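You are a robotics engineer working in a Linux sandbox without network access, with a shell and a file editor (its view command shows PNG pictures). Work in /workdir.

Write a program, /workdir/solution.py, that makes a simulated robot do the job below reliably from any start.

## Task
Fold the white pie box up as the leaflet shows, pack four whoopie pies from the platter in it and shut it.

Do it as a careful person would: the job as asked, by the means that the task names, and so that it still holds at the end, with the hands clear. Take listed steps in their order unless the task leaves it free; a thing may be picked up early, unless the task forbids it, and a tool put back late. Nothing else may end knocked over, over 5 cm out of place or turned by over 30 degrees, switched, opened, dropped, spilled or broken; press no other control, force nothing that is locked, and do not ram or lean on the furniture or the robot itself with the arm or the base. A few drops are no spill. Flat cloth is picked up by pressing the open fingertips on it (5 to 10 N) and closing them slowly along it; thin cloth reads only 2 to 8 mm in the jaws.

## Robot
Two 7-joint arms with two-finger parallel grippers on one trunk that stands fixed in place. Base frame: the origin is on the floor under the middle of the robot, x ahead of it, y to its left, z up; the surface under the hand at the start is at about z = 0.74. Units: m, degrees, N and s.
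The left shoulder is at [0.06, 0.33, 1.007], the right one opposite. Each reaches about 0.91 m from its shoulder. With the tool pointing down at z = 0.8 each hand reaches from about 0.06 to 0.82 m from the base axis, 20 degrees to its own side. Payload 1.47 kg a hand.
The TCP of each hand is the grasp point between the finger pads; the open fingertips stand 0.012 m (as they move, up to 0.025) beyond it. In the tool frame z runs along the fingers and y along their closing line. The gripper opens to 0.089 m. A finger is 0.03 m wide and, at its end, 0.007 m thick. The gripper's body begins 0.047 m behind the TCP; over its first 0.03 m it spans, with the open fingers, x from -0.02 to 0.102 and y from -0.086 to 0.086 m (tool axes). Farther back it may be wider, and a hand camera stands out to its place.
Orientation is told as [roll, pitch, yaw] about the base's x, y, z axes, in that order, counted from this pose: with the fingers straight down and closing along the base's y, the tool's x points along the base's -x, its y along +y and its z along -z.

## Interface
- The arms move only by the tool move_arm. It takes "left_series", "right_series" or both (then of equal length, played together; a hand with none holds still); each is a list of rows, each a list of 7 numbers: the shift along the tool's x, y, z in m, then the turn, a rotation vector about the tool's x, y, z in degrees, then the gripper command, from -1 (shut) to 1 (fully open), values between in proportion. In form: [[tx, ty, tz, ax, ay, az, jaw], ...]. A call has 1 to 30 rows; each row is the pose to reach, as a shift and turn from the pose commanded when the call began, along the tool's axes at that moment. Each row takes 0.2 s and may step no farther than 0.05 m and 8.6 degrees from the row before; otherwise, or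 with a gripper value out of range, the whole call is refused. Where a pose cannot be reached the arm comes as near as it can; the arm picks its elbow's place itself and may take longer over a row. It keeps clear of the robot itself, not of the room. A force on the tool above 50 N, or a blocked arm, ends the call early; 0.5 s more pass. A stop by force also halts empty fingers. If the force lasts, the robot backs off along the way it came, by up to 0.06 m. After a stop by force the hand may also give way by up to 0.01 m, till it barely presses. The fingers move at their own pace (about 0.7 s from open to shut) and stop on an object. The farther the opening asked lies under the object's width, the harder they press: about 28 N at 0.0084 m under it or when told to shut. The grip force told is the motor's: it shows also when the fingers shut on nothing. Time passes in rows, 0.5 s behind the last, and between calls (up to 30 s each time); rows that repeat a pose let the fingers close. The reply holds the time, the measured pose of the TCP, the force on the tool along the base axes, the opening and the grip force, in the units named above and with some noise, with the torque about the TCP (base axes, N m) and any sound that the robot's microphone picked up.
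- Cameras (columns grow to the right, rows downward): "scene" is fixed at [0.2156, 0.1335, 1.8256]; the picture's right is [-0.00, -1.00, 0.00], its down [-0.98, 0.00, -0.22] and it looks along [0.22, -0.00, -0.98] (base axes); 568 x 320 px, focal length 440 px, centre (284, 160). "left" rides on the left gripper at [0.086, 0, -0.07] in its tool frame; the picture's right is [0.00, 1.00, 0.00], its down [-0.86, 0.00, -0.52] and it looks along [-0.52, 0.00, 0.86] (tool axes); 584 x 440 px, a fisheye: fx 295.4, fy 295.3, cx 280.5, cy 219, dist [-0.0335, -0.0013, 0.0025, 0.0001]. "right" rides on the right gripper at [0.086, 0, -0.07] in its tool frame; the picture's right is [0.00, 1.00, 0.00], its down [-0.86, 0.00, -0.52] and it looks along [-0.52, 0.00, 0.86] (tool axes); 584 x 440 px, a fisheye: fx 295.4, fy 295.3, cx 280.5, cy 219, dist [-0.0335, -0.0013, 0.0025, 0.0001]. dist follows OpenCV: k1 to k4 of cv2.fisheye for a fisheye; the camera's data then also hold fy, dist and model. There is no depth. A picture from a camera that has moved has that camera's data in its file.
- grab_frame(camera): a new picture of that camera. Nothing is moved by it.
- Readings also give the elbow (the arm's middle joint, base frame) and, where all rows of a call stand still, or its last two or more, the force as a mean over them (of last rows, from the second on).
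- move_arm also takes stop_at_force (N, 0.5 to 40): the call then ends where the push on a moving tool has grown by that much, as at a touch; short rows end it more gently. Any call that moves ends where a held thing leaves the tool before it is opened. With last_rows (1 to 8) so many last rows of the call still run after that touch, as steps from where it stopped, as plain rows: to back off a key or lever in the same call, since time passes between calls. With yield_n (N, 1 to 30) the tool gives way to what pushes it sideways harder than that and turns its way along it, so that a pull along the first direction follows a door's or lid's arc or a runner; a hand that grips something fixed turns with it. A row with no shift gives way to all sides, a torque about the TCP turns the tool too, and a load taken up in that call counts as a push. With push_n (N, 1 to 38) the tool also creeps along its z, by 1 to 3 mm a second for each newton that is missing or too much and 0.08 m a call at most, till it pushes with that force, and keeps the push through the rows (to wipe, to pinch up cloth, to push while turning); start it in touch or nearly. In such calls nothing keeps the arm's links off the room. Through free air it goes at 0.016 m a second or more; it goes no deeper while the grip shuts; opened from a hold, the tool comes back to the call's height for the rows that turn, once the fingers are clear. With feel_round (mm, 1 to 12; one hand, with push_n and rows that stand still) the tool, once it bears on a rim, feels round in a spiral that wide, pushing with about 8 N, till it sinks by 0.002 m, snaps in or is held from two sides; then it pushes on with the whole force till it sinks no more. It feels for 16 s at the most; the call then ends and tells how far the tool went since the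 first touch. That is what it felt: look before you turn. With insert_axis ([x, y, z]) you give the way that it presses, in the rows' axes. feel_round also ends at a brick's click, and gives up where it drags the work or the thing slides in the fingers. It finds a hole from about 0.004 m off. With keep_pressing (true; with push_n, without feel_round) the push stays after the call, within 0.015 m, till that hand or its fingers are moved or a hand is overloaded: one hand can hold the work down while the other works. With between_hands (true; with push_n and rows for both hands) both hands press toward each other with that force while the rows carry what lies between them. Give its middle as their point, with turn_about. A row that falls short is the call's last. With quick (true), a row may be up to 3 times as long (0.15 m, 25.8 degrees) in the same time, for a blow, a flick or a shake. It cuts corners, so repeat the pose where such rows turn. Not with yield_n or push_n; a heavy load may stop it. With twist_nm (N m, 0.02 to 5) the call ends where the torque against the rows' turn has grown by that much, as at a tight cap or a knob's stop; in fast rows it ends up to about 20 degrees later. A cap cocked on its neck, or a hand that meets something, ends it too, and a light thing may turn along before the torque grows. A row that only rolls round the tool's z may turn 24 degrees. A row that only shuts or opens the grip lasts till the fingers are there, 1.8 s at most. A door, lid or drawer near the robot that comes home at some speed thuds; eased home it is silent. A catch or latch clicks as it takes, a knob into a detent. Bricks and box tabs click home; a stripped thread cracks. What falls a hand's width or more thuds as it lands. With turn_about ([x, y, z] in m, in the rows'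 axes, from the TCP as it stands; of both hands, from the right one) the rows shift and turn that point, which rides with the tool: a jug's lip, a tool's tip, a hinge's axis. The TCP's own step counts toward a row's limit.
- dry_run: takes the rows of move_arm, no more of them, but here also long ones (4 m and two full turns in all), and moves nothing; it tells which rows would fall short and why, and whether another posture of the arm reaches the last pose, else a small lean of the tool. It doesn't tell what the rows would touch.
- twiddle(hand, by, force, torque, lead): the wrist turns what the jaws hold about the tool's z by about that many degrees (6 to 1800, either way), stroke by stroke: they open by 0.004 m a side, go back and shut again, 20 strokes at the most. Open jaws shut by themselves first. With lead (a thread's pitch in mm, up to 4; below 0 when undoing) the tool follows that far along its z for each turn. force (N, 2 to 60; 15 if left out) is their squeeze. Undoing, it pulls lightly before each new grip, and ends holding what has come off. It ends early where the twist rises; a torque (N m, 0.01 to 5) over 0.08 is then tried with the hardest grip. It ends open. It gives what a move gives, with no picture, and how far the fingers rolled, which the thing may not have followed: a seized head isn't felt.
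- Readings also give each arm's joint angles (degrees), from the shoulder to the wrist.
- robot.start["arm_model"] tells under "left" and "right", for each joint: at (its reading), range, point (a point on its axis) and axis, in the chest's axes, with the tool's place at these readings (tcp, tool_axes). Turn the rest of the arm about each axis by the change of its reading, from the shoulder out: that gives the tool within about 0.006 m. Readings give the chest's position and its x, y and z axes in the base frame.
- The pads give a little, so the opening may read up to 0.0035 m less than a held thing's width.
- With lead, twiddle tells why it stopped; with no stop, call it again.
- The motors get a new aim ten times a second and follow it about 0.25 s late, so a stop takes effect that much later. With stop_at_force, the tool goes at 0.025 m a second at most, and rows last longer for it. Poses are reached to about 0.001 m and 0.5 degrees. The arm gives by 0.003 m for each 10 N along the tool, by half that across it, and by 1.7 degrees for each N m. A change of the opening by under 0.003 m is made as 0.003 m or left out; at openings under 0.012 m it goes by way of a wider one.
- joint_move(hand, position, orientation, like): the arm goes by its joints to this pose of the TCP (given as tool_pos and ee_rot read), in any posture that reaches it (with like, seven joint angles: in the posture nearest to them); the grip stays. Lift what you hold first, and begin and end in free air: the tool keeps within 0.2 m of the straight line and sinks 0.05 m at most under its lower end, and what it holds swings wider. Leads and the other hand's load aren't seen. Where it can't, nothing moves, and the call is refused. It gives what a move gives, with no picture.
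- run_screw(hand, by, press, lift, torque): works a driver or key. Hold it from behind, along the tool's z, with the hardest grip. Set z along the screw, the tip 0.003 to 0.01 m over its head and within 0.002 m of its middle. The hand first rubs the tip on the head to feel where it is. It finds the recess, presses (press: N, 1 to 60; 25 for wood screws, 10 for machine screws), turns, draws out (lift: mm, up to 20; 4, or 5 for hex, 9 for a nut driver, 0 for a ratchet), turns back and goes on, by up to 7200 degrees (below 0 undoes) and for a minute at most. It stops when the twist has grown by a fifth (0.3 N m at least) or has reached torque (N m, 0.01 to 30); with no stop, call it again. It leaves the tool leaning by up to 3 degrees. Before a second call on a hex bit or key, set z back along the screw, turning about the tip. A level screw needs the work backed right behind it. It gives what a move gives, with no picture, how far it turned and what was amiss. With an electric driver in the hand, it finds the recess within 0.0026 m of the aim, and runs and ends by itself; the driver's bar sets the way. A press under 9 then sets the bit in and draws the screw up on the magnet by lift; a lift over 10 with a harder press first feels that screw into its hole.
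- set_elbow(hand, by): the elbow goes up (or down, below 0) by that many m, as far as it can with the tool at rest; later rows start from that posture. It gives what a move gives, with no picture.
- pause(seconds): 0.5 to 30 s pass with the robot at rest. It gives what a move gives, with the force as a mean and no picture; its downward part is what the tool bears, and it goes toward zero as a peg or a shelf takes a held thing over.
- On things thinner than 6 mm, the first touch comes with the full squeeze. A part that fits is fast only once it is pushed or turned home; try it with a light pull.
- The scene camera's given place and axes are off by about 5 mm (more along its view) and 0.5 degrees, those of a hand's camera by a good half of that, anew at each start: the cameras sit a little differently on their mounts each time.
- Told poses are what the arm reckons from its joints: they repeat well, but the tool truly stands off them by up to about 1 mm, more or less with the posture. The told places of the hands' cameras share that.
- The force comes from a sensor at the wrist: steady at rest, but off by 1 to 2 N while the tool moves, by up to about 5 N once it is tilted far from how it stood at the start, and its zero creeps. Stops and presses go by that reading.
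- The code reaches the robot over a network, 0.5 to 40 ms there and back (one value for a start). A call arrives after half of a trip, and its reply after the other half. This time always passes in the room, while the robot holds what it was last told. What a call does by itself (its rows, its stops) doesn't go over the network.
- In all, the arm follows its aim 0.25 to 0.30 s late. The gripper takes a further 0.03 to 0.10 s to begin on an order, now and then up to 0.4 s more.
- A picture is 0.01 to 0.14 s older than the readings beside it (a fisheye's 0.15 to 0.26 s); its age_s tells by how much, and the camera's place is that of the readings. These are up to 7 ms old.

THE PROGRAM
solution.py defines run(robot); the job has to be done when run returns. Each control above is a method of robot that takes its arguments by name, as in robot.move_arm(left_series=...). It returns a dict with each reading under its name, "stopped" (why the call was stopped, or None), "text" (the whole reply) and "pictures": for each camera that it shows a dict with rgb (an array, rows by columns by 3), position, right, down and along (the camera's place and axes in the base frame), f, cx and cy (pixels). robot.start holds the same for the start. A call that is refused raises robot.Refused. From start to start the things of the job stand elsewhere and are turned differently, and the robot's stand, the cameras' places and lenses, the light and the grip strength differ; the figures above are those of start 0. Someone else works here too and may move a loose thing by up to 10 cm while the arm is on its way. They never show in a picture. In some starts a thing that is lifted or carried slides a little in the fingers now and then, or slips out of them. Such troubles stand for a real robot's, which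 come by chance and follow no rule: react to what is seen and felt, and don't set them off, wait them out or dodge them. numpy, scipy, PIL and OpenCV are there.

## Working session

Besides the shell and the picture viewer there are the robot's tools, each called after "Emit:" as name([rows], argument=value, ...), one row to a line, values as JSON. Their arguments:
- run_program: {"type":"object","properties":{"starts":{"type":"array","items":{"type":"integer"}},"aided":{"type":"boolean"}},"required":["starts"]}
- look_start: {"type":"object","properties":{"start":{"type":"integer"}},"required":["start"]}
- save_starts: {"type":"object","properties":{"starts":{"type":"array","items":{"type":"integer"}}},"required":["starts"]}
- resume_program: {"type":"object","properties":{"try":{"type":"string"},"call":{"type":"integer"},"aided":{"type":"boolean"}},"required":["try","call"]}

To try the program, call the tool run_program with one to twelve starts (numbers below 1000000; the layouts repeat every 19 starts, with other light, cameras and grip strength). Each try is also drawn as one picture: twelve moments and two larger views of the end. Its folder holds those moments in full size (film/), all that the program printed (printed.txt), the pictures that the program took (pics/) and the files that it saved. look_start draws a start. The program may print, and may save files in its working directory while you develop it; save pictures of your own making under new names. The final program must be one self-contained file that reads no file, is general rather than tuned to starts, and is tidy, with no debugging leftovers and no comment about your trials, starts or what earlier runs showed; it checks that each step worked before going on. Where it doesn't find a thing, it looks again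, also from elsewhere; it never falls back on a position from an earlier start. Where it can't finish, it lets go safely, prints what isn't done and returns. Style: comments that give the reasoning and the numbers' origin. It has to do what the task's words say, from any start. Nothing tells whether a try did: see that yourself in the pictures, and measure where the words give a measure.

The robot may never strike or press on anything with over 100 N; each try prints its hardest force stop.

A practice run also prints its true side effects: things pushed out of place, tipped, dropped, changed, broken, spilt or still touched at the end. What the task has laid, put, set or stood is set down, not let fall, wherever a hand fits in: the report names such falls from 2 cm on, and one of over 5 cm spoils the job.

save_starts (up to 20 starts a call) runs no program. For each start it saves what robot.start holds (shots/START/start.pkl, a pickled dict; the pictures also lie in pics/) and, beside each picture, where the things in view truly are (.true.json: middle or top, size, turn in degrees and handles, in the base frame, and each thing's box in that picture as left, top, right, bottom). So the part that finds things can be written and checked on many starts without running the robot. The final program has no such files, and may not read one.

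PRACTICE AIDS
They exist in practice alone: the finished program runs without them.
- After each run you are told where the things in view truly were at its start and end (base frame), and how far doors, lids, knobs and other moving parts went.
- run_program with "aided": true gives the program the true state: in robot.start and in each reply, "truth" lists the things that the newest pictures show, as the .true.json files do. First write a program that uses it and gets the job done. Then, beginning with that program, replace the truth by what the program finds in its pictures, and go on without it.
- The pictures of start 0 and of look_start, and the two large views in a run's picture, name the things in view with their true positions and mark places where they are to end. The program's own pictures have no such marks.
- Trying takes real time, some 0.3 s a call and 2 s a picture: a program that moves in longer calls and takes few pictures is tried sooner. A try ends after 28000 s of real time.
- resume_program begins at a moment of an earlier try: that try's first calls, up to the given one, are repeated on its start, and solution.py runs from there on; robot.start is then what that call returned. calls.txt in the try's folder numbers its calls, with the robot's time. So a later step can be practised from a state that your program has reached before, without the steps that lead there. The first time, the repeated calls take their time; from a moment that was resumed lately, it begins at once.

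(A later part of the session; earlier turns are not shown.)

```bash
cd /workdir && wc -l src/*.py && cat src/a_model.py src/b_vision.py
```

```text
  165 src/a_model.py
  277 src/b_vision.py
  114 src/c_ground.py
  187 src/d_arms.py
  670 src/e_job.py
 1413 total
"""Fold the pie box, pack four whoopie pies in it and shut it.

A model of the blank, with an angle for each crease, is fitted to the hand cameras' pictures before
and after every step. All moves are laid out on that model, and a step that doesn't show as done
is repeated.

Lengths are in mm, angles in degrees and forces in N. In the box's own frame the origin lies on
the table under the middle of the base, v runs towards the lid and u across, away from the robot.
"""
import collections
import contextlib
import itertools
import re
from functools import partial

import cv2
import numpy as np
from scipy.spatial.transform import Rotation

L, R = 'left', 'right'
OTHER = {L: R, R: L}
TABLE = 740.0
UP = np.array([0.0, 0.0, 1.0])


class Trouble(Exception):
    """A step did not go as planned; the hands let go, look again and may retry."""


# ---------------------------------------------------------------------------------- geometry

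def vec(*values):
    return np.array(values, float)


def sind(angle):
    return np.sin(np.radians(angle))


def cosd(angle):
    return np.cos(np.radians(angle))


def about(axis, angle):
    return Rotation.from_rotvec(np.asarray(axis, float) * angle, degrees=True).as_matrix()


def rx(angle):
    return about((1, 0, 0), angle)


def rz(angle):
    return about(UP, angle)


DOWN = np.diag([-1.0, 1.0, -1.0])  # the tool's axes at roll, pitch and yaw 0


def tip_reach(opening):
    """How far the fingertips stand beyond the TCP: they swing on 55 mm links, from 12 mm when
    wide open to 25 mm when nearly shut."""
    return np.sqrt(55 ** 2 - (opening / 2 - 9) ** 2) - 30.04


def shifted(pose, by):
    return pose[0] + by, pose[1], pose[2]


class Frame:
    """A place and heading on the table."""

    def __init__(self, x, y, yaw=0.0):
        self.place = vec(x, y, yaw)
        self.origin = vec(x, y, TABLE)
        self.yaw = yaw
        self.axes = rz(yaw)

    def world(self, points):
        return self.origin + np.asarray(points, float) @ self.axes.T

    def local(self, points):
        return (np.asarray(points, float) - self.origin) @ self.axes

    def pose(self, tips, turn=np.eye(3), opening=0.0):
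        """The hand's (TCP, axes, opening) that puts the middle of its fingertips at a point."""
        axes = self.axes @ turn @ DOWN
        return self.world(tips) - tip_reach(opening) * axes[:, 2], axes, opening

    def differs(self, other):
        """By more than two fits to pictures do: 6 mm or 2 degrees."""
        return np.abs((self.place - other.place) * (1, 1, 3)).max() > 6

    def towards(self, other, step):
        """Frames from here to the other; a degree of turn counts as 5 mm of travel."""
        change = other.place - self.place
        count = int(max(np.hypot(*change[:2]), 5 * abs(change[2])) / step) + 1
        return [Frame(*(self.place + change * k / count)) for k in range(1, count + 1)]


# ---------------------------------------------------------------------------------- the blank

CARD = 3.0
NEAR, FAR = -1, 1
SIDE_NAME = {NEAR: 'near', FAR: 'far'}


def blank_panels():
    """name: (parent, point on the crease, way out from it, outline), all as the blank lies flat.
    The sizes were measured on close pictures of the blank."""
    def band(v0, half0, v1, half1):
        return [(-half0, v0), (half0, v0), (half1, v1), (-half1, v1)]

    panels = {
        'base': (None, None, None, band(-96.5, 91.5, 96.5, 91.5)),
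        'front wall': ('base', (0, -96.5), (0, -1), band(-96.5, 92.5, -147.7, 92.5)),
        'wall top': ('front wall', (0, -147.7), (0, -1), band(-147.7, 89, -154.7, 89)),
        'inner wall': ('wall top', (0, -154.7), (0, -1), band(-154.7, 89, -204.5, 86)),
        'back wall': ('base', (0, 96.5), (0, 1), band(96.5, 92.5, 147.7, 92.5)),
        'lid': ('back wall', (0, 147.7), (0, 1), band(147.7, 87, 330.5, 87)),
        'flap': ('lid', (0, 330.5), (0, 1), band(330.5, 81, 373, 70)),
    }
    for sign, name in SIDE_NAME.items():
        def mirror(*outline):
            return [(sign * u, v) for u, v in outline]

        side = name + ' side'
        panels[side] = ('base', (sign * 91.5, 0), (sign, 0),
                        mirror((91.5, -95), (142, -95), (142, 94), (91.5, 94)))
        panels[name + ' front ear'] = (side, (0, -93.5), (0, -1), mirror(
            (94.5, -93.5), (141, -93.5), (141, -134), (131, -154), (94.5, -154)))
        panels[name + ' back ear'] = (side, (0, 92), (0, 1), mirror(
            (94, 92), (140, 92), (140, 132), (130, 151.3), (94, 151.3)))
        panels[name + ' wing'] = ('lid', (sign * 87, 0), (sign, 0), mirror(
            (87, 153), (94, 155), (103, 160), (113, 170), (129.5, 200), (129.5, 307), (87, 324)))
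        panels[name + ' tab'] = ('inner wall', None, None, mirror(
            (33, -200), (67, -200), (67, -207.5), (33, -207.5)))
    return panels


PANELS = blank_panels()
CORNERS = {name: np.array([(u, v, z) for u, v in panel[3] for z in (0, CARD)], float)
           for name, panel in PANELS.items()}


class Box(Frame):
    """The box as last seen: where it stands and how far each crease is folded."""

    def __init__(self, x, y, yaw, folds=None):
        super().__init__(x, y, yaw)
        self.folds = dict(folds or {name: 0.0 for name, panel in PANELS.items() if panel[1]})

    def folded(self, changes):
        return Box(*self.place, {**self.folds, **changes})

    def corners(self):
        """Each panel's corners in the base frame; the creases lie halfway through the card."""
        placed = {None: (self.axes, self.origin)}
        for name, (parent, crease, out, _) in PANELS.items():
            axes, origin = placed[parent]
            if self.folds.get(name):
                turn, pivot = about((out[1], -out[0], 0), self.folds[name]), vec(*crease, CARD / 2)
                axes, origin = axes @ turn, origin + axes @ (pivot - turn @ pivot)
            placed[name] = axes, origin
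        return {name: placed[name][1] + CORNERS[name] @ placed[name][0].T for name in PANELS}


# ---------------------------------------------------------------------------------- seeing

CELL = 3.0                           # the table is mapped in cells of this size,
MAP_CORNER = vec(100, -520)          # from this corner on, over all that the arms can work on
MAP_SHAPE = (250, 460)
MAP_POINTS = np.dstack([*(MAP_CORNER[:, None, None] + CELL * np.indices(MAP_SHAPE)),
                        np.full(MAP_SHAPE, TABLE)])
GRIPPER_ROW = 375                    # the gripper's body fills a hand's picture from this row on
MOUNT_SPREAD = vec(2.5, 2.5, 4, 0.3, 0.3, 0.3)  # stated error of a hand camera's place and axes


def cells(points):
    """(column, row) in the map."""
    return ((np.asarray(points)[..., :2] - MAP_CORNER) / CELL)[..., ::-1]


def sample(image, at):
    at = np.asarray(at, np.float32)
    return cv2.remap(image, at[..., 0], at[..., 1], cv2.INTER_LINEAR)


def fill(polygons):
    mask = np.zeros(MAP_SHAPE, np.uint8)
    for polygon in polygons:
        hull = cv2.convexHull(np.round(cells(polygon) * 16).astype(np.int32))
        cv2.fillConvexPoly(mask, hull, 1, shift=4)
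    return mask


def grown(mask, by):
    size = 2 * int(round(abs(by) / CELL)) + 1
    disc = cv2.getStructuringElement(cv2.MORPH_ELLIPSE, (size, size))
    return (cv2.dilate if by > 0 else cv2.erode)(mask.astype(np.uint8), disc)


def blueness(rgb):
    return (rgb[..., 2] - rgb[..., 0]) / (rgb[..., 2] + rgb[..., 0] + 10)


def colour_levels(above):
    """The brightness under which colour is mere noise (the black fingers, deep shade), and the
    blueness of card and of table: the two clusters that are left when brown things are left out."""
    work = (np.abs(MAP_POINTS[..., :2] - (430, 200)) < (200, 480)).all(-1)
    dark = 0.2 * np.percentile(above[work, 0], 95)
    plain = blueness(above[work & (above[..., 2] > dark) & (blueness(above) > -0.22)])
    if len(plain) < 1000:
        raise Trouble('the table is not in view')
    levels = np.percentile(plain, (10, 80))
    for _ in range(3):
        bluer = plain > np.mean(levels)
        levels = np.median(plain[~bluer]), np.median(plain[bluer])
    return dark, *levels


class View:
    """A hand camera's picture. The table is blue, the card neutral and the platter and pies brown,
    so blueness tells them apart in any shade. Its levels are taken from the picture itself, or for
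    a close picture from an earlier, wider view of the same camera."""

    def __init__(self, hand, picture, mount, wider=None):
        self.hand, self.picture = hand, picture
        self.rgb = np.asarray(picture['rgb'], np.float32).copy()
        self.rgb[GRIPPER_ROW:] = 0
        self.remount(mount)
        above = self.from_above()
        self.levels = wider.levels if wider else colour_levels(above)
        self.dark, card, table = self.levels
        self.table_ratio = (1 - table) / (1 + table)
        self.contrast = table - card
        # Glare bleaches the table to about 0.4 of the contrast, so the divide lies below that.
        rise = (blueness(above) - card) / self.contrast
        self.seen = above.max(-1) > self.dark
        self.cardness = np.clip((0.3 - rise) / 0.12, -1, 1) * (above[..., 2] > self.dark) * (rise > -1.5)

    def remount(self, mount):
        """Correct the camera's told place and axes by a shift and a turn in its own axes."""
        told = np.array([self.picture[key] for key in ('right', 'down', 'along')])
        self.eye = np.array(self.picture['position']) * 1000 + mount[:3] @ told
        self.axes = about(mount[3:], 1) @ told

    def pixels(self, points):
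        x, y, z = np.moveaxis((points - self.eye) @ self.axes.T, -1, 0)
        lens, radius = self.picture, np.hypot(x, y) + 1e-9
        angle = np.arctan2(radius, z)
        scale = angle * np.polyval([*lens['dist'][::-1], 1], angle ** 2) / radius
        return np.stack([lens['cx'] + lens['f'] * scale * x, lens['cy'] + lens['fy'] * scale * y], -1)

    def from_above(self, height=0.0):
        return cv2.GaussianBlur(sample(self.rgb, self.pixels(MAP_POINTS + height * UP)), (0, 0), 0.7)

    def shadow(self, points):
        """Where on the table the camera sees these points."""
        scale = (self.eye[2] - TABLE) / np.maximum(self.eye[2] - points[..., 2:], 20)
        return self.eye[:2] + (points[..., :2] - self.eye[:2]) * scale

    def silhouette(self, box):
        return fill(self.shadow(corners) for corners in box.corners().values())

    def rim(self, box):
        """Points on the box's outline against the table, each as a blend of two of its corners,
        with the way along the outline and the way out of it."""
        corners, hulls, first = list(box.corners().values()), [], 0
        flat = self.shadow(np.vstack(corners))
        ends, blend = [], []
        for panel in corners:
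            own = flat[first:first + len(panel)].astype(np.float32)
            hull = first + cv2.convexHull(own, clockwise=False, returnPoints=False)[:, 0]
            hulls.append(flat[hull])
            first += len(panel)
            for a, b in zip(hull, np.roll(hull, -1)):
                count = int(np.linalg.norm(panel[a - first] - panel[b - first]) / 6)
                ends += [(a, b)] * count
                blend += [(k + 0.5) / count for k in range(count)]
        ends, blend = np.array(ends), np.array(blend)[:, None]
        along = flat[ends[:, 1]] - flat[ends[:, 0]]
        along /= np.linalg.norm(along, axis=1, keepdims=True) + 1e-9
        out = along[:, ::-1] * (1, -1)
        at = self.shadow(blended(box, ends, blend))
        probes = at[:, None] + out[:, None] * vec(1, 4, 8)[:, None]
        free = np.ones(len(at), bool)
        for hull in hulls:
            inward = (np.roll(hull, -1, 0) - hull)[:, ::-1] * (-1, 1)
            free &= ~(probes @ inward.T >= (hull * inward).sum(1)).all(-1).any(-1)
        return ends[free], blend[free], at[free], along[free], out[free]

    def edges(self, box, reach):
        """Look across the outline for the step from card to table, up to reach pixels away."""
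        ends, blend, *flat = self.rim(box)
        at, along, out = (np.c_[part, np.zeros(len(part))] for part in flat)
        start = self.pixels(at + TABLE * UP)
        normal = (self.pixels(at + along + TABLE * UP) - start)[:, ::-1] * (1, -1)
        normal *= np.sign((normal * (self.pixels(at + out + TABLE * UP) - start)).sum(1))[:, None]
        normal /= np.linalg.norm(normal, axis=1, keepdims=True) + 1e-9
        offsets = np.arange(-reach - 4, reach + 4.1, 0.5)
        line = start[:, None] + normal[:, None] * offsets[:, None]
        rgb = sum(sample(self.rgb, line + k * normal[:, None, ::-1] * (1, -1)) for k in (-1.5, 0, 1.5)) / 3
        # This mix is zero on the table, lit or shaded, and blurs evenly across an edge.
        warmth = rgb[..., 0] - self.table_ratio * rgb[..., 2]
        weights = np.exp(-(np.arange(1, 9) / 4.0) ** 2) * np.arange(1, 9)
        size = len(offsets) - 16
        step = sum(w * (warmth[:, 8 - k:8 - k + size] - warmth[:, 8 + k:8 + k + size])
                   for k, w in enumerate(weights / weights.sum(), 1))
        rows, best = np.arange(len(step)), step[:, 1:-1].argmax(1) + 1
        before, peak, after = (step[rows, best + k] for k in (-1, 0, 1))
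        found = offsets[8 + best] + 0.25 * (after - before) / np.maximum(2 * peak - before - after, 1e-6)
        inside, outside = rgb[rows, best + 1], rgb[rows, best + 15]
        lit = rgb[..., 2].min(1) > self.dark
        on_table = warmth[rows, best + 15] < 1.4 * self.contrast * outside[:, 2]
        good = (lit & on_table & (peak >= np.maximum(before, after))
                & (peak > 0.4 * self.contrast * np.maximum(inside[:, 2], outside[:, 2])))
        target = start + normal * found[:, None]
        return Edges(self, ends[good], blend[good], normal[good], target[good], lit.sum())


def blended(box, ends, blend):
    corners = np.vstack(list(box.corners().values()))
    return corners[ends[:, 0]] * (1 - blend) + corners[ends[:, 1]] * blend


class Edges:
    """Places in one picture where the card's edge was found, matched to points of the model."""

    def __init__(self, view, ends, blend, normal, target, sought):
        self.view, self.ends, self.blend = view, ends, blend
        self.normal, self.target, self.sought = normal, target, sought

    def misses(self, box):
        pixels = self.view.pixels(blended(box, self.ends, self.blend))
        return ((pixels - self.target) * self.normal).sum(1)


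def fit_box(views, box, spread, mounts=None):
    """Fit the box's outline to the pictures. spread tells how far each crease that is to be
    fitted may be off; with mounts, the cameras' mounting errors are fitted too. Returns the box
    and the share of its outline that lies within 1.5 pixels of an edge."""
    names, hands = list(spread), list(mounts or ())
    prior = np.r_[box.place, [box.folds[name] for name in names], np.zeros(6 * len(hands))]
    loose = np.r_[100, 100, 30, list(spread.values()), np.tile(MOUNT_SPREAD, len(hands))]

    def apply(state):
        for hand, mount in zip(hands, state[3 + len(names):].reshape(-1, 6)):
            mounts[hand] = mount
        for view in views if hands else ():
            view.remount(mounts[view.hand])
        return Box(*state[:3], {**box.folds, **dict(zip(names, state[3:]))})

    def misses(state):
        trial = apply(state)
        return np.concatenate([part.misses(trial) for part in edges])

    state = prior.copy()
    for reach in (12, 8, 5, 3, 3):
        edges = [view.edges(apply(state), reach) for view in views]
        miss = misses(state)
        slopes = np.array([misses(state + 0.01 * unit) - miss for unit in np.eye(len(state))]).T / 0.01
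        change = np.zeros(len(state))
        for scale in (reach / 2, reach / 3, reach / 4, reach / 4):
            # Neighbouring points share their errors, so each counts as if good to 2 pixels only.
            weighted = slopes.T / (1 + ((miss + slopes @ change) / scale) ** 2) / 2 ** 2
            change = np.linalg.solve(weighted @ slopes + np.diag(loose ** -2.0),
                                     (prior - state) / loose ** 2 - weighted @ miss)
        state = state + change
    close = (np.abs(misses(state)) < 1.5).sum()
    return apply(state), close / max(sum(part.sought for part in edges), 25)


def search_box(views, box, turns):
    """Slide the box's silhouette over the whole table, at each of these headings, to where its
    rim best divides card from table. Upright panels shift with the viewpoint, hence two rounds."""
    margin = 100
    maps = [np.pad(view.cardness.astype(np.float32), margin) for view in views]
    for _ in range(2):
        found = []
        for yaw in turns:
            trial, score = Box(*box.place[:2], yaw, box.folds), 0
            for view, cardness in zip(views, maps):
                mask = view.silhouette(trial)
                rim = 2.0 * mask - grown(mask, -15) - grown(mask, 15)
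                score = score + cv2.matchTemplate(cardness, rim.astype(np.float32), cv2.TM_CCORR)
            offset = np.array(np.unravel_index(score.argmax(), score.shape)) - margin
            found.append((score.max(), *(box.place[:2] + CELL * offset), yaw))
        box = Box(*max(found)[1:], box.folds)
        turns = box.yaw + vec(-4, -2, 0, 2, 4)
    return box


def fit_step(views, box, expected):
    """Fit the box after a step. The step may have worked, wholly or in part, or not at all; each
    case is tried, and the one whose outline is best borne out by the pictures is taken."""
    halfway = {name: (box.folds[name] + angle) / 2 for name, angle in expected.items()}
    cases = [expected] + [{}, halfway] * bool(expected)
    cases += [{name: expected[name]} for name in expected if len(expected) == 2]
    spread = {name: 20 if name in expected else 2 for name, angle in box.folds.items() if angle or name in expected}
    fits = [fit_box(views, box.folded(case), spread) for case in cases]
    # Fits of one and the same state differ by up to 0.01 in their share.
    box, share = max(fits, key=lambda fit: fit[1] + 0.012 * (fit is fits[0]))
    # A crease bent by only a few degrees springs back flat.
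    return box.folded({name: 0.0 for name, angle in box.folds.items() if angle < 10}), share


PIE_RADIUS, PIE_RIM = 27, 20  # a pie is 54 mm across, and its top cake is widest this far up
PLATTER = 12                  # the platter's thickness


def roundness(view, centres, floor, gap):
    """From 0 to 1: how much of a pie's rim shows round each centre. Card, table and cream are less
    red than the cake; the platter is brighter than it or, in the pie's shadow, redder."""
    angles = np.arange(0, 360, 10)
    ring = np.c_[cosd(angles), sind(angles), 0 * angles]
    smooth = np.log(cv2.GaussianBlur(view.rgb, (0, 0), 0.9) + 8)
    inside, outside = (sample(smooth, view.pixels(centres[:, None] + ring * (PIE_RADIUS + side)))
                       for side in (-gap, gap))
    red, green, blue = np.moveaxis(outside - inside, -1, 0)
    step = np.maximum(red, red - blue) if floor == PLATTER else 2.5 * (green - red)
    return np.tanh(step / 0.25).mean(1)


def find_pies(view, floor, region):
    """The middles of the undersides of the pies that lie at this height in a region of the map."""
    above = cv2.blur(view.from_above(floor + PIE_RIM), (7, 7))
    brown = (above[..., 0] < 2.8 * view.dark) & (np.abs(blueness(above) + 0.27) < 0.19)
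    centres, pies = MAP_POINTS[brown & region] + (floor + PIE_RIM) * UP, []
    scores = roundness(view, centres, floor, 5) if len(centres) else np.zeros(1)
    around = np.array(list(itertools.product(range(-6, 7), range(-6, 7), [0])))
    while scores.max() > 0.76:  # a pie in full view scores over 0.85, a shadow under 0.7
        near = centres[scores.argmax()] + around
        scores[np.linalg.norm(centres - near.mean(0), axis=1) < 1.6 * PIE_RADIUS] = 0
        fine = roundness(view, near, floor, max(1.5, np.linalg.norm(near[0] - view.eye) / 140))
        pies.append(np.average(near, 0, np.maximum(0, fine - fine.max() + 0.05)) - PIE_RIM * UP)
    return pies


def distinct(pies):
    """Of sightings that overlap, the first."""
    return [pie for k, pie in enumerate(pies)
            if all(np.linalg.norm((pie - other)[:2]) > PIE_RADIUS for other in pies[:k])]
```

```bash
cd /workdir && cat src/c_ground.py src/d_arms.py
```

```text
class Ground:
    """Which parts of the table are free, gathered from all looks so far."""

    def __init__(self):
        self.table = np.zeros(MAP_SHAPE, bool)
        self.free = np.zeros(MAP_SHAPE, bool)

    def add(self, views, box):
        hidden = [grown(view.silhouette(box), 9) > 0 for view in views]
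        blue = np.any([view.cardness < -0.5 for view in views], 0)
        other = np.any([view.seen & ~mask for view, mask in zip(views, hidden)], 0)
        self.table |= blue
        self.free = blue | np.all(hidden, 0) | ((self.free | np.any(hidden, 0)) & ~other)

    def top(self):
        """The table's top. Bluish patches off the table are small; 2000 cells are a hand's area."""
        _, parts, stats, _ = cv2.connectedComponentsWithStats(grown(self.table, -9))
        large = 1 + np.flatnonzero(stats[1:, cv2.CC_STAT_AREA] > 2000)
        if not len(large):
            raise Trouble('the table is not in view')
        return grown(fill([MAP_POINTS[np.isin(parts, large)]]), 9)

    def room(self):
        """Two maps of distance: to the things on the table, and to the table's edge."""
        def distance(mask):
            mask = mask.astype(np.uint8)
            return CELL * (cv2.distanceTransform(mask, cv2.DIST_L2, 5)
                           - cv2.distanceTransform(1 - mask, cv2.DIST_L2, 5) - 0.5)

        top = self.top()
        things = grown(top, -9) & ~cv2.medianBlur(self.free.astype(np.uint8), 5)
        return distance(things == 0), distance(top)


def patch(u0, u1, v0, v1):
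    return np.array([(u, v, 0) for u in np.linspace(u0, u1, 5) for v in np.linspace(v0, v1, 9)])


# The table that the fingers need beside the card in each step. Half of a fingertip may stand
# over the near edge; on the far side the whole hand has to pass the leaflet.
FOOTROOM = {
    'near side': patch(-170, -142, -30, 30),
    'far side': patch(142, 186, -35, 35),
    'front ears': patch(115, 145, -135, -121),
    'front wall': patch(-35, 35, -250, -205),
    'back ears': patch(115, 145, 121, 135),
    'near wing': patch(-158, -130, 215, 275),
    'far wing': patch(130, 174, 210, 280),
    'flap': patch(-35, 35, 373, 415),
    'front grip': patch(-25, 25, -120, -96),
}
BASE = patch(-92, 92, -97, 97)
SHOULDER = {L: vec(60, 330), R: vec(60, -330)}
LONGEST_REACH = 725  # from a shoulder to upright fingers on the table
# Where a step comes near the limits of reach, as dry runs tell them, with 12 to 15 mm in hand:
# (step, point in the box's frame, shoulder, least and greatest distance between the two).
REACH = (
    ('near side', (-270, 0), L, 95, np.inf),  # the right hand's camera has to pass the left shoulder
    ('near side', (0, 0), R, 0, 740),         # farther out the two forearms meet
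    ('front ears', (130, -128), R, 0, LONGEST_REACH - 12),
    ('back ears', (-130, 128), L, 195, np.inf),  # an arm folds no closer than 180 mm to its shoulder
    ('near wing', (-156, 245), L, 195, np.inf),
    ('near wing', (22, 228), R, 0, 845),      # a leaning hand reaches farther than an upright one
)


def plan_move(ground, box, needs, wishes, best_y):
    """Frames along which to slide the box so that the next step has room, and if possible the
    later ones too; none if it is well placed. The window for the place is where both arms reach
    every grip of those steps."""
    things, edge = ground.room()
    outline = np.vstack([corners[:-2] + k * (corners[2:] - corners[:-2])
                         for corners in Box(0, 0, 0, box.folds).corners().values()
                         for k in np.linspace(0, 1, 12)])

    def least(room, frame, points):
        return sample(room, cells(frame.world(points))[None]).min()

    def clearance(frame, steps):
        feet = np.vstack([BASE] + [FOOTROOM[step] for step in steps])
        spare = [least(things, frame, outline), least(things, frame, feet), least(edge, frame, feet)]
        for step, point, hand, shortest, longest in REACH:
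            distance = np.linalg.norm(frame.world((*point, 0))[:2] - SHOULDER[hand])
            spare += [distance - shortest, longest - distance] if step in steps else []
        return min(spare)

    def best(steps):
        def merit(frame):
            return min(clearance(frame, steps), 18) - np.abs(frame.place - ideal) @ (0.05, 0.1, 0.4)

        return max((Frame(*(ideal + change)) for change in itertools.product(
            range(-50, 61, 5), range(-20, 41, 10), range(-8, 9, 4))), key=merit)

    ideal = vec(425, best_y, 0)
    if (np.abs(box.place - ideal - (5, 10, 0)) < (60, 35, 10)).all() and clearance(box, needs) > 3:
        return []
    goal = best(needs + wishes)
    if clearance(goal, needs + wishes) < 7:
        goal = best(needs)
    if clearance(goal, needs) < 0:
        raise Trouble('there is no room on the table to work on the box')

    def way(back, aside, turned):
        via = Frame(*(box.place + (-back, aside, turned * (goal.yaw - box.yaw))))
        return box.towards(via, 10) + via.towards(goal, 10) if back or aside else box.towards(goal, 10)

    def safety(frames):
        # The start can't be chosen, so near it the card only has to come no closer to anything.
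        rooms = [min(least(things, frame, outline), least(edge, frame, BASE) + 40) for frame in frames]
        return min(np.min(rooms + 2.0 * np.maximum(0, 4 - np.arange(len(rooms)))), 10) - 0.1 * len(frames)

    return max(itertools.starmap(way, itertools.product((0, 20, 40, -20), (0, 20, 40), (0, 0.5))), key=safety)


# ---------------------------------------------------------------------------------- moving

WIDE = 88.9  # the gripper's full opening
# Joint angles with the elbow up and every joint far from its ends, over the middle of the table.
EASY_POSTURE = {L: [12, -22, -15, 128, -6, 70, -135], R: [50, 10, -3, 100, 0, 72, -132]}


class Arms:
    """Moves the hands through poses (TCP, tool axes, opening) given in the base frame."""

    def __init__(self, robot):
        self.robot, self.reply = robot, robot.start
        self.aim = {hand: (*self.measured(hand), self.opening(hand)) for hand in (L, R)}
        self.pressing = set()
        self.clicks = 0

    def measured(self, hand):
        turn = Rotation.from_euler('xyz', self.reply[hand + '_ee_rot'], degrees=True)
        return 1000 * np.array(self.reply[hand + '_tool_pos']), turn.as_matrix() @ DOWN

    def opening(self, hand):
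        return 1000 * self.reply[hand + '_opening']

    def force(self, hand):
        return np.array(self.reply.get(hand + '_mean force', self.reply[hand + '_wrist_force']))

    def grip(self, hand):
        return self.reply[hand + '_grip_force']

    def tips(self, hand):
        position, axes = self.measured(hand)
        return position + tip_reach(self.opening(hand)) * axes[:, 2]

    def picture(self, hand):
        return self.robot.grab_frame(camera=hand)['pictures'][hand]

    def give(self, hand):
        """The tool's shift per newton in this posture. Springy joints account for most of it; the
        figures are fitted to presses on the table. Aiming off by this times a force applies it."""
        model = self.robot.start['arm_model'][hand]
        turn, shift, axes, points = np.eye(3), np.zeros(3), [], []
        changes = np.subtract(self.reply[hand + '_joint angles'], model['at'])
        for axis, point, change in zip(model['axis'], model['point'], changes):
            axes.append(turn @ axis)
            points.append(turn @ point + shift)
            joint = about(axes[-1], change)
            turn, shift = joint @ turn, joint @ (shift - points[-1]) + points[-1]
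        levers = np.cross(axes, turn @ model['tcp'] + shift - np.array(points)).T
        along = self.aim[hand][1][:, 2]
        return (levers * 1300 / vec(1500, 1500, 1000, 1000, 1000, 800, 800) @ levers.T
                + 0.16 * np.eye(3) + 0.08 * np.outer(along, along))

    def play(self, paths, **options):
        """Play one pose a row for each hand. Returns whether a touch ended it early."""
        # A hand that gets no rows relaxes, so one that presses is told to stay.
        paths = {**{hand: [self.aim[hand]] for hand in self.pressing}, **paths}
        count = max(map(len, paths.values()))
        paths = {hand: list(path) + [path[-1]] * (count - len(path)) for hand, path in paths.items()}
        done = resumed = 0
        while done < count:
            series = {hand + '_series': [self.row(hand, pose) for pose in path[done:done + 30]]
                      for hand, path in paths.items()}
            try:
                self.reply = self.robot.move_arm(**series, **options)
            except self.robot.Refused as refusal:
                raise Trouble(refusal) from None
            why, text = self.reply['stopped'], self.reply['text']
            self.clicks += text.count('click')
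            for hand, path in paths.items():
                self.aim[hand] = path[done:done + 30][-1]
                if why or hand + ' hand out of reach' in text:
                    self.resync(hand)
            if 'out of reach' in text:
                raise Trouble('a hand could not reach its place')
            row = re.search(r'row (\d+)', why or '')
            if not why:
                done += 30
            elif 'held thing' in why and row and resumed < 8:
                # Card that gives between the fingers can be taken for a lost load.
                done, resumed = done + int(row[1]) - 1, resumed + 1
                paths = self.rejoin(paths, done)
                count = len(next(iter(paths.values())))
            elif 'stop_at_force' in options and 'limit' not in why:
                return True
            else:
                raise Trouble(why)
        return False

    def resync(self, hand):
        """After a stop, the robot counts from the measured pose instead of the one aimed at."""
        position, axes = self.measured(hand)
        same = Rotation.from_matrix(self.aim[hand][1].T @ axes).magnitude() < np.radians(1)
        self.aim[hand] = position, self.aim[hand][1] if same else axes, self.aim[hand][2]

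    def by_joints(self, hand, pose):
        """Go through free air into an easy posture, where the robot finds a way."""
        orientation = Rotation.from_matrix(pose[1] @ DOWN).as_euler('xyz', degrees=True)
        try:
            self.reply = self.robot.joint_move(hand=hand, position=(pose[0] / 1000).tolist(),
                                               orientation=orientation.tolist(), like=EASY_POSTURE[hand])
        except self.robot.Refused:
            return
        self.aim[hand] = *pose[:2], self.aim[hand][2]
        if self.reply['stopped']:
            self.resync(hand)

    def rejoin(self, paths, row):
        """Put in the rows that lead from where the hands stopped back to their paths."""
        leads = {hand: self.route(hand, [path[row]])[:-1] for hand, path in paths.items()}
        count = max(map(len, leads.values()))
        return {hand: path[:row] + leads[hand] + [path[row]] * (count - len(leads[hand])) + path[row:]
                for hand, path in paths.items()}

    def row(self, hand, pose):
        position, axes, _ = self.aim[hand]
        return [*((pose[0] - position) @ axes / 1000).tolist(),
                *Rotation.from_matrix(axes.T @ pose[1]).as_rotvec(degrees=True).tolist(),
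                float(np.clip(2 * pose[2] / WIDE - 1, -1, 1))]

    def route(self, hand, poses, step=45):
        """Straight lines through the poses, within the 50 mm and 8.6 degrees that a row may go."""
        rows, (start, axes, _) = [], self.aim[hand]
        for position, goal, opening in poses:
            turn = Rotation.from_matrix(axes.T @ goal).as_rotvec(degrees=True)
            count = int(max(np.linalg.norm(position - start) / step, np.linalg.norm(turn) / 8) - 1e-6) + 1
            rows += [(start + (position - start) * k, axes @ about(turn, k), opening)
                     for k in np.arange(1, count + 1) / count]
            start, axes = position, goal
        return rows

    def go_both(self, ways, step=45, wait=0, **options):
        paths = {hand: self.route(hand, poses, step) for hand, poses in ways.items()}
        return self.play({hand: path + path[-1:] * wait for hand, path in paths.items()}, **options)

    def go(self, hand, *poses, **options):
        return self.go_both({hand: poses}, **options)

    def offset(self, hand, by):
        return shifted(self.aim[hand], np.asarray(by, float))

    def raised(self, hand, height):
        """The present pose with the fingertips at least this high over the table."""
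        position, axes, opening = self.aim[hand]
        return self.offset(hand, UP * max(0, TABLE + height - position[2] - tip_reach(opening) * axes[2, 2]))

    def jaw(self, hand, opening, wait=2):
        self.go(hand, (*self.aim[hand][:2], opening), wait=wait)

    def touch(self, hand, depth=15):
        """Go down until the fingertips bear 2 N; returns their height over the table."""
        if not self.go(hand, self.offset(hand, -depth * UP), step=5, stop_at_force=2):
            raise Trouble('the fingertips met nothing')
        return self.tips(hand)[2] - TABLE

    def press(self, hand, force):
        """Press down from a touch and stay so. Returns a function giving the pose that adds a
        further force to the press."""
        touching, give = self.aim[hand], self.give(hand)

        def pushing(extra=0):
            return shifted(touching, give @ (extra - force * UP))

        self.go(hand, pushing(), step=4)
        self.pressing.add(hand)
        return pushing

    def ease(self, hand):
        """Take a press back straight off the card; going up from the aim would drag it along."""
        self.pressing.discard(hand)
        self.go(hand, (self.measured(hand)[0] + 3 * UP, *self.aim[hand][1:]), step=5)

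    def heading(self, hand):
        """The tool's yaw, counted the way round that this wrist can turn."""
        y_axis = self.aim[hand][1][:, 1]
        low = -45 if hand == L else -315
        return (np.degrees(np.arctan2(-y_axis[0], y_axis[1])) - low) % 360 + low

    def face(self, yaws):
        """Spin upright hands about their own axes, which may go at 24 degrees a row."""
        for _ in range(2):  # a row's turn is told from the call's start, so it must stay under 180
            turns = {hand: np.clip(yaw - self.heading(hand), -170, 170) for hand, yaw in yaws.items()}
            count = int(np.ceil(max(map(abs, turns.values())) / 22 - 0.02))
            if count:
                self.play({hand: [(self.aim[hand][0], self.aim[hand][1] @ rz(-turn * k / count), self.aim[hand][2])
                                  for k in range(1, count + 1)] for hand, turn in turns.items()})
```

```bash
cd /workdir && sed -n 1,340p src/e_job.py
```

```text
# ---------------------------------------------------------------------------------- folding

class Lever:
    """Raises a panel that lies flat on the table, where no finger fits under it. With the jaws
    40 mm open, one fingertip pushes into the panel's free edge and lifts it by friction. The hand
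    then twists so that the other finger, whose tip is by now lower than the card, takes over and
    can't slip off. The other hand holds the card down meanwhile.

    out leads from the crease to the free edge, which is length away; across runs along the crease.
    lift is the force at the edge that makes the crease yield (about 0.27 N m for these creases),
    and push, at least twice that, presses hard enough for friction to carry it."""

    def __init__(self, job, hand, name, crease, out, across, length, lift, push, turn=np.eye(3)):
        self.job, self.arms, self.box, self.hand = job, job.arms, job.box, hand
        self.flat = job.box.folds[name] < 10
        self.crease, self.out, self.across = vec(*crease, 0), vec(*out, 0), vec(*across, 0)
        self.length, self.lift, self.push, self.turn = length, lift, push, turn
        self.edge = self.floor = 0.0  # how far the edge and the table are felt to be off the model

    def pose(self, out, up, twist=0, lean=0):
        """The foremost finger corner this far out from the crease, the lowest this high. The
        corners lie half the opening plus a fingertip's 7 mm aside, and half its 30 mm ahead."""
        turn = about(np.cross(self.across, self.out), twist) @ about(np.cross(UP, self.across), lean)
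        corners = np.array([27 * k * self.across - 15 * self.out for k in (-1, 1)]) @ turn.T
        tips = (self.crease + self.out * (out + self.edge - (corners @ self.out).min())
                + UP * (up + self.floor - corners[:, 2].min()))
        return self.box.pose(tips, turn @ self.turn, 40)

    def approach(self, spot, tilt, force):
        """Feel for the table 9 mm outside the edge, then hold the card down at this spot."""
        arms, hand, holder = self.arms, self.hand, OTHER[self.hand]
        arms.go(hand, self.pose(self.length + 9, 80, 5), wait=1)
        self.job.confirm(hand)
        arms.go(hand, self.pose(self.length + 9, 9, 5), wait=1)
        self.floor = arms.touch(hand)
        if abs(self.floor) > 2.2:  # on the card they would stand 3 mm up
            raise Trouble('the fingers did not land on the table beside the card')
        self.give = arms.give(hand)
        self.holding = self.job.hold(holder, spot, tilt, force)

    def play(self, rows):
        """Rows are (out, up, push inwards, push upwards, twist, lean). The holding hand pushes
        back against three quarters of the inward force, and the table's friction does the rest."""
        out = self.box.axes @ self.out
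        forces = [UP * row[3] - out * row[2] for row in rows]
        self.arms.play({
            self.hand: [shifted(self.pose(*row[:2], *row[4:]), self.give @ force)
                        for row, force in zip(rows, forces)],
            OTHER[self.hand]: [self.holding(-0.75 * force * (1, 1, 0)) for force in forces]})

    def stroke(self):
        """Bring the panel upright and ease it back to the 40 degrees or so where it stays."""
        length, push = self.length, self.push
        # A light press on the table keeps the fingertip from riding up over the card.
        self.play([(length + 4, 0, 0, -2, 5)] + [(length, 0, push * k, -2.5, 5) for k in (0, 0.3, 0.65, 1, 1)])
        if self.flat:
            self.edge += (self.arms.measured(self.hand)[0] - self.pose(length, 0, 5)[0]) @ self.box.axes @ self.out

        def lift(angle):  # the crease's resistance at the edge: it yields at 14 degrees, then softens
            return self.lift * np.interp(angle, (0, 14, 60, 90), (0, 1, 0.75, 0.65))

        gap = 7  # leaning 8 degrees lifts the first finger this far, and the card with it
        first = np.degrees(gap / length)
        rows = [(length, 0, push, lift(first * k) - 1, 5, 8 * k) for k in (0.1, 0.25, 0.45, 0.65, 0.85, 1)]
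        rows += [(length, 0, 0.9 * push, lift(first) - 1, twist, 8) for twist in (3, 1, -1, -3, -5)]
        for angle in np.r_[np.linspace(first, 30, int(length / 10))[1:], np.arange(36, 89, 6.5)]:
            # The steeper the panel, the more of the turning is done by the inward push alone.
            inwards = min(0.9 * push, 1.25 * lift(angle) / sind(angle))
            upwards = max(-1, (lift(angle) - inwards * sind(angle)) / cosd(angle))
            below = np.interp(angle, (25, 88), (gap, 2 * gap))
            rows.append((length * cosd(angle), length * sind(angle) - below, inwards, upwards, -5, 8))
        self.play(rows + rows[-1:])
        self.play([(length * cosd(angle) + clear, length * sind(angle) - 2 * gap, 0, 0, -5, 8)
                   for angle, clear in ((80, 0), (70, 0), (60, 0), (50, 1), (42, 4), (38, 8))])

    def leave(self):
        self.arms.go(self.hand, self.pose(self.length + 12, 0.6 * self.length), self.pose(self.length + 12, 100))


HOME = {L: (180, 35), R: (-90, 0)}  # v and yaw of the hands over the box between steps
HOME_HEIGHT = 255                   # from here each camera sees nearly the whole blank
VIEWPOINTS = ((0, 0), (-40, -60), (40, 60), (40, -50), (-30, 50))  # shifts of home for further looks
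LEAN_AWAY = {L: rx(-35) @ rz(180), R: rx(35)}  # a holding hand leans to its own side, clear of the other
# The best y for the box while the hands work on its front and on its lid: either end then lies
# between the shoulders, and the blank's front end stays clear of the right arm's side of the table.
FRONT_WORK, LID_WORK = 260, 130
# With the front wall locked, the side walls and front ears are drawn upright too.
LOCKED = {'front wall': 89.5, 'wall top': 85, 'inner wall': 94, 'near side': 89, 'far side': 89,
          'near front ear': 89.5, 'far front ear': 89.5}
PIE_GRIP = 47  # the cake gives way with about 0.45 N a mm from 52 on: 2 N here, far under the 7 that dent
# Where the pies go: 18 mm apart, and far enough from the walls for the lid's wings and flap.
PLACES = ((36, 37), (-36, 37), (36, -35), (-36, -35))

# rests are the angles at which a step's creases come to rest, slack how far they may fall short.
Step = collections.namedtuple('Step', 'what action rests slack check', defaults=(14, lambda: True))


class Job:
    def __init__(self, robot):
        self.arms, self.ground = Arms(robot), Ground()
        self.mounts = {L: np.zeros(6), R: np.zeros(6)}
        self.views, self.box = {}, None
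        self.to_confirm = self.doubted = False

    # ------------------------------------------------------------------------------ looking

    def view(self, hand, close=False):
        return View(hand, self.arms.picture(hand), self.mounts[hand], self.views[hand] if close else None)

    def home(self, over):
        """Both hands straight up out of the work, then high above this place, open for the view."""
        arms = self.arms
        for hand in list(arms.pressing):
            arms.ease(hand)
        above = Frame(*np.clip(over[:2], (360, 60), (520, 330)))  # within both arms' reach
        for _ in range(2):
            try:
                arms.go_both({hand: [arms.raised(hand, 100),
                                     above.pose((0, v, HOME_HEIGHT), rz(arms.heading(hand)), WIDE)]
                              for hand, (v, _) in HOME.items()})
                arms.face({hand: yaw for hand, (_, yaw) in HOME.items()})
                break
            except Trouble:
                self.unwind()
        for hand in HOME:
            # The arm picks its elbow's place as it goes, and over many moves the shoulder's three
            # joints drift towards postures from which the next step is out of reach.
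            if np.abs(np.subtract(arms.reply[hand + '_joint angles'], EASY_POSTURE[hand])[:3]).max() > 40:
                arms.by_joints(hand, arms.aim[hand])
        arms.go_both({hand: [arms.aim[hand]] for hand in HOME})  # a picture is up to 0.26 s old

    def unwind(self):
        """Bring each arm into an easy posture, high over its own side of the table."""
        for hand, y in ((L, 330), (R, -200)):
            self.arms.by_joints(hand, Frame(400, y, HOME[hand][1]).pose((0, 0, 300), opening=WIDE))

    def survey(self):
        """Find the flat blank, from up to three places. Seen from opposite headings, a camera's
        mounting error shows with opposite signs, so the same fit takes it from 3 mm down to about 1."""
        self.unwind()
        for over in ((400, 150), (480, 280), (380, 60)):
            self.home(over)
            self.views = {hand: self.view(hand) for hand in (L, R)}
            self.arms.face({L: 180, R: -180})
            self.arms.go_both({hand: [self.arms.offset(hand, (30, 60, 0))] for hand in (L, R)}, wait=2)
            views = [*self.views.values(), self.view(L), self.view(R)]
            mounts = dict(self.mounts)
            box, share = fit_box(views, search_box(views, Box(430, 200, 0), np.arange(-60, 61, 5)), {}, mounts)
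            if share > 0.75:  # a wrong fit matches well under half of the outline
                self.mounts, self.box, self.to_confirm = mounts, box, True
                self.ground.add(views, box)
                return
        raise Trouble('the blank was not found')

    def look(self, expected=None, viewpoint=0):
        """Go home and fit the box again; if it isn't where it was, search, also from elsewhere."""
        expected, over = expected or {}, self.box.place[:2]
        for aside in np.roll(VIEWPOINTS, -viewpoint, 0):
            self.home(over + aside)
            self.views = {hand: self.view(hand) for hand in (L, R)}
            views = list(self.views.values())
            fits = [fit_step(views, self.box, expected)]
            if fits[0][1] < 0.8:
                for case in (expected, {}):
                    found = search_box(views, self.box.folded(case), self.box.yaw + np.arange(-45, 46, 5))
                    fits.append(fit_step(views, Box(*found.place, self.box.folds), expected))
            box, share = max(fits, key=lambda fit: fit[1])
            if share > 0.6:
                break
        else:
            raise Trouble('the box was not found again')
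        self.box, self.to_confirm, self.doubted = box, box.differs(self.box) or not self.doubted, False
        self.ground.add(views, box)

    def confirm(self, hand):
        """Just before a step's first touch, check that nobody has moved the box since the look.
        If the next look shows that the doubt was unfounded, the retry goes without this check."""
        if self.to_confirm:
            self.to_confirm = False
            spread = {name: 5 for name, angle in self.box.folds.items() if angle}
            box, share = fit_box([self.view(hand, close=True)], self.box, spread)
            self.doubted = share < 0.45 or box.differs(self.box)  # from so close the fingers hide much
            if self.doubted:
                raise Trouble('the box does not seem to be where it was seen')

    def pies_in(self, view):
        """The pies in a picture: in the box, on the bare table, or on the platter."""
        inside = fill([self.box.world(BASE)])
        beside = ((grown(self.ground.top(), -30) > 0) & (grown(inside, 21) == 0)
                  & (np.linalg.norm(MAP_POINTS[..., :2] - SHOULDER[R], axis=-1) < LONGEST_REACH))
        bare = cv2.blur(np.float32(view.cardness < -0.5), (27, 27)) > 0.25  # blue shows all round
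        return distinct(find_pies(view, CARD, grown(inside, -18) > 0) + find_pies(view, 0, beside & bare)
                        + find_pies(view, PLATTER, beside & ~bare))

    # ------------------------------------------------------------------------------ handling

    def let_go(self):
        """After trouble, set down a pie that may be held and free the card without pulling at it."""
        arms = self.arms
        with contextlib.suppress(Trouble):
            if arms.aim[R][2] == PIE_GRIP:
                arms.go(R, arms.offset(R, UP * (TABLE + 5 - arms.tips(R)[2])), step=5, stop_at_force=2.5)
                self.release_pie()
            for hand in (L, R):
                if hand in arms.pressing:
                    arms.ease(hand)
                if arms.grip(hand) > 1 and arms.opening(hand) > 1:
                    arms.jaw(hand, min(WIDE, max(36, arms.opening(hand) + 16)))

    def hold(self, hand, spot, tilt, force):
        """Press the card to the table with shut fingertips; see Arms.press for what is returned."""
        arms = self.arms
        if hand == L:
            arms.face({L: 180})
        arms.go(hand, self.box.pose((*spot, 90), tilt), wait=1)
        self.confirm(hand)
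        arms.go(hand, self.box.pose((*spot, 11), tilt), wait=1)
        arms.touch(hand)
        return arms.press(hand, force)

    def pinch(self, hand, wall, turn):
        """Take an upright panel between the fingers at this point. It may lean out by 10 degrees,
        so the jaws come down wide and a little outside it."""
        arms, box = self.arms, self.box
        above = vec(wall[0] * 1.05, wall[1], 100)
        arms.go(hand, box.pose(above, turn, 44), wait=1)
        self.confirm(hand)
        arms.go(hand, box.pose((*above[:2], wall[2]), turn, 44))
        arms.go(hand, box.pose(wall, turn, 20), wait=1)
        arms.go(hand, box.pose(wall, turn, 0), wait=3)
        if not 1 < arms.opening(hand) < 5:  # one thickness of card
            raise Trouble('the fingers did not close on the card')
        arms.pressing.add(hand)

    def unpinch(self, hand):
        self.arms.pressing.discard(hand)
        self.arms.jaw(hand, 36)

    def make_room(self, needs, wishes, best_y):
        """Slide the box to where a step has room. Card can slip under the fingers, so look and repeat."""
        for _ in range(3):
            way = plan_move(self.ground, self.box, needs, wishes, best_y)
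            if not way:
                return
            (self.slide_tray if self.is_locked() else self.slide_blank)(way)
            self.box = Box(*way[-1].place, self.box.folds)
            self.look()

    def slide_blank(self, way):
        """Two fingertips far apart press with 8 N and draw the blank along; it takes 2.6 N each."""
        arms, box = self.arms, self.box
        spots, turns = {L: vec(0, 210, 0), R: vec(0, -125, 0)}, {L: rz(45), R: rz(-30)}

        def pose(frame, hand, height):
            return frame.pose(spots[hand] + height * UP, turns[hand])

        arms.go_both({hand: [pose(box, hand, 80)] for hand in spots}, wait=1)
        self.confirm(L)
        arms.go_both({hand: [pose(box, hand, 12)] for hand in spots}, wait=1)
        heights = {hand: arms.touch(hand) for hand in spots}
        paths = {}
        for hand, height in heights.items():
            give = arms.give(hand)
            poses = [pose(frame, hand, height) for frame in [box] + way]
            moves = [np.zeros(3)] + [b[0] - a[0] for a, b in zip(poses, poses[1:])]
            paths[hand] = [shifted(each, give @ (2.6 * move / (np.linalg.norm(move) + 0.5) - 8 * UP))
                           for each, move in zip(poses, moves)]
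            paths[hand] += [paths[hand][-1], pose(way[-1], hand, height + 2)]
        arms.play(paths)

    def slide_tray(self, way):
        """Once it is locked, the double front wall is stiff enough to lead the box by."""
        arms = self.arms

        def pose(frame, height, opening):
            return frame.pose((0, -93, height), opening=opening)

        arms.go(R, pose(self.box, 85, 40), wait=1)
        self.confirm(R)
        arms.go(R, pose(self.box, 25, 40))
        arms.go(R, pose(self.box, 25, 18), wait=1)
        arms.go(R, pose(self.box, 25, 0), wait=3)
        arms.go(R, *[pose(frame, 25, 0) for frame in way], wait=2)
        arms.go(R, pose(way[-1], 25, 36), wait=2)

    # ------------------------------------------------------------------------------ the box
    # A crease springs back by 50 to 65 degrees, less the longer it was held. So whatever has to
    # stand by itself is bent that far past upright and held there for 3 or 4 s.

    def raise_side(self, sign):
        name = SIDE_NAME[sign] + ' side'
        self.make_room([name], ['far side', 'front ears', 'front wall'], FRONT_WORK)
        hand = R if sign == NEAR else L
        lever = Lever(self, hand, name, (sign * 91.5, 0), (sign, 0), (0, sign), 50.5, 5.6, 12)
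        lever.approach((-sign * 10, -sign * 15), LEAN_AWAY[OTHER[hand]], 24)
        lever.stroke()
        # With the hand level again, both fingers take the wall over to 142 degrees, on an arc well
        # below its edge, and then follow it back.
        lever.play([(50, 22, 0, 0, -2, 4), (50, 24, 0, 0)])
        rows = [(36, 25, 0, 0), (26, 30, 2, 0), (15, 34, 3, 0), (5, 34, 4, 0), (-5, 34, 4, 0), (-13, 34, 4, -1),
                (-21, 34, 4, -2), (-28, 33, 4, -3), (-33, 31, 4, -3), (-36, 29, 4, -4)]
        lever.play(rows + rows[-1:] * 20)
        lever.play([(out, up, 0, 0) for out, up in ((-33, 32), (-28, 38), (-15, 46), (0, 53), (10, 60), (10, 90))])
        self.arms.go(hand, self.box.pose((sign * 90, 120 * sign, 130), opening=40))

    def fold_ears(self, end):
        """Shut fingers come down outside each ear and sweep it round its crease to 145 degrees."""
        if end == 'front':
            self.make_room(['front ears'], ['front wall'], FRONT_WORK)
        else:
            self.make_room(['back ears', 'front grip'], ['near wing', 'far wing', 'flap'], LID_WORK)
        arms, box = self.arms, self.box
        hand, along = (R, -1) if end == 'front' else (L, 1)
        self.hold(OTHER[hand], (0, 20 if hand == R else 10), LEAN_AWAY[OTHER[hand]], 17)
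        for sign in (NEAR, FAR):
            def pose(u, v, height=22):
                return box.pose((sign * u, along * v, height))

            arms.go(hand, pose(130, 128, 90), pose(130, 128), wait=1)
            arms.go(hand, pose(78, 128), pose(55, 115), pose(57, 69), step=12, wait=15)
            arms.go(hand, pose(55, 110), pose(55, 112, 90), step=20)
        arms.go(hand, box.pose((0, along * 200, 130)))

    def raise_front(self):
        """Front wall, wall top and inner wall come up as one plate, 108 mm long."""
        self.make_room(['front wall'], [], FRONT_WORK)
        self.arms.face({R: -90})
        lever = Lever(self, R, 'front wall', (0, -96.5), (0, -1), (-1, 0), 108, 2.6, 8, rz(-90))
        lever.approach((0, 0), LEAN_AWAY[L], 22)
        lever.stroke()
        lever.leave()

    def roll_front(self):
        """Roll the inner wall over the ears and down inside, while the left hand holds the far
        side. wall is the front wall's angle, roll the sum of the two creases at its top, and tilt
        how far the hand leans back from the box."""
        arms, box = self.arms, self.box

        def face(wall, roll, along=38):
```

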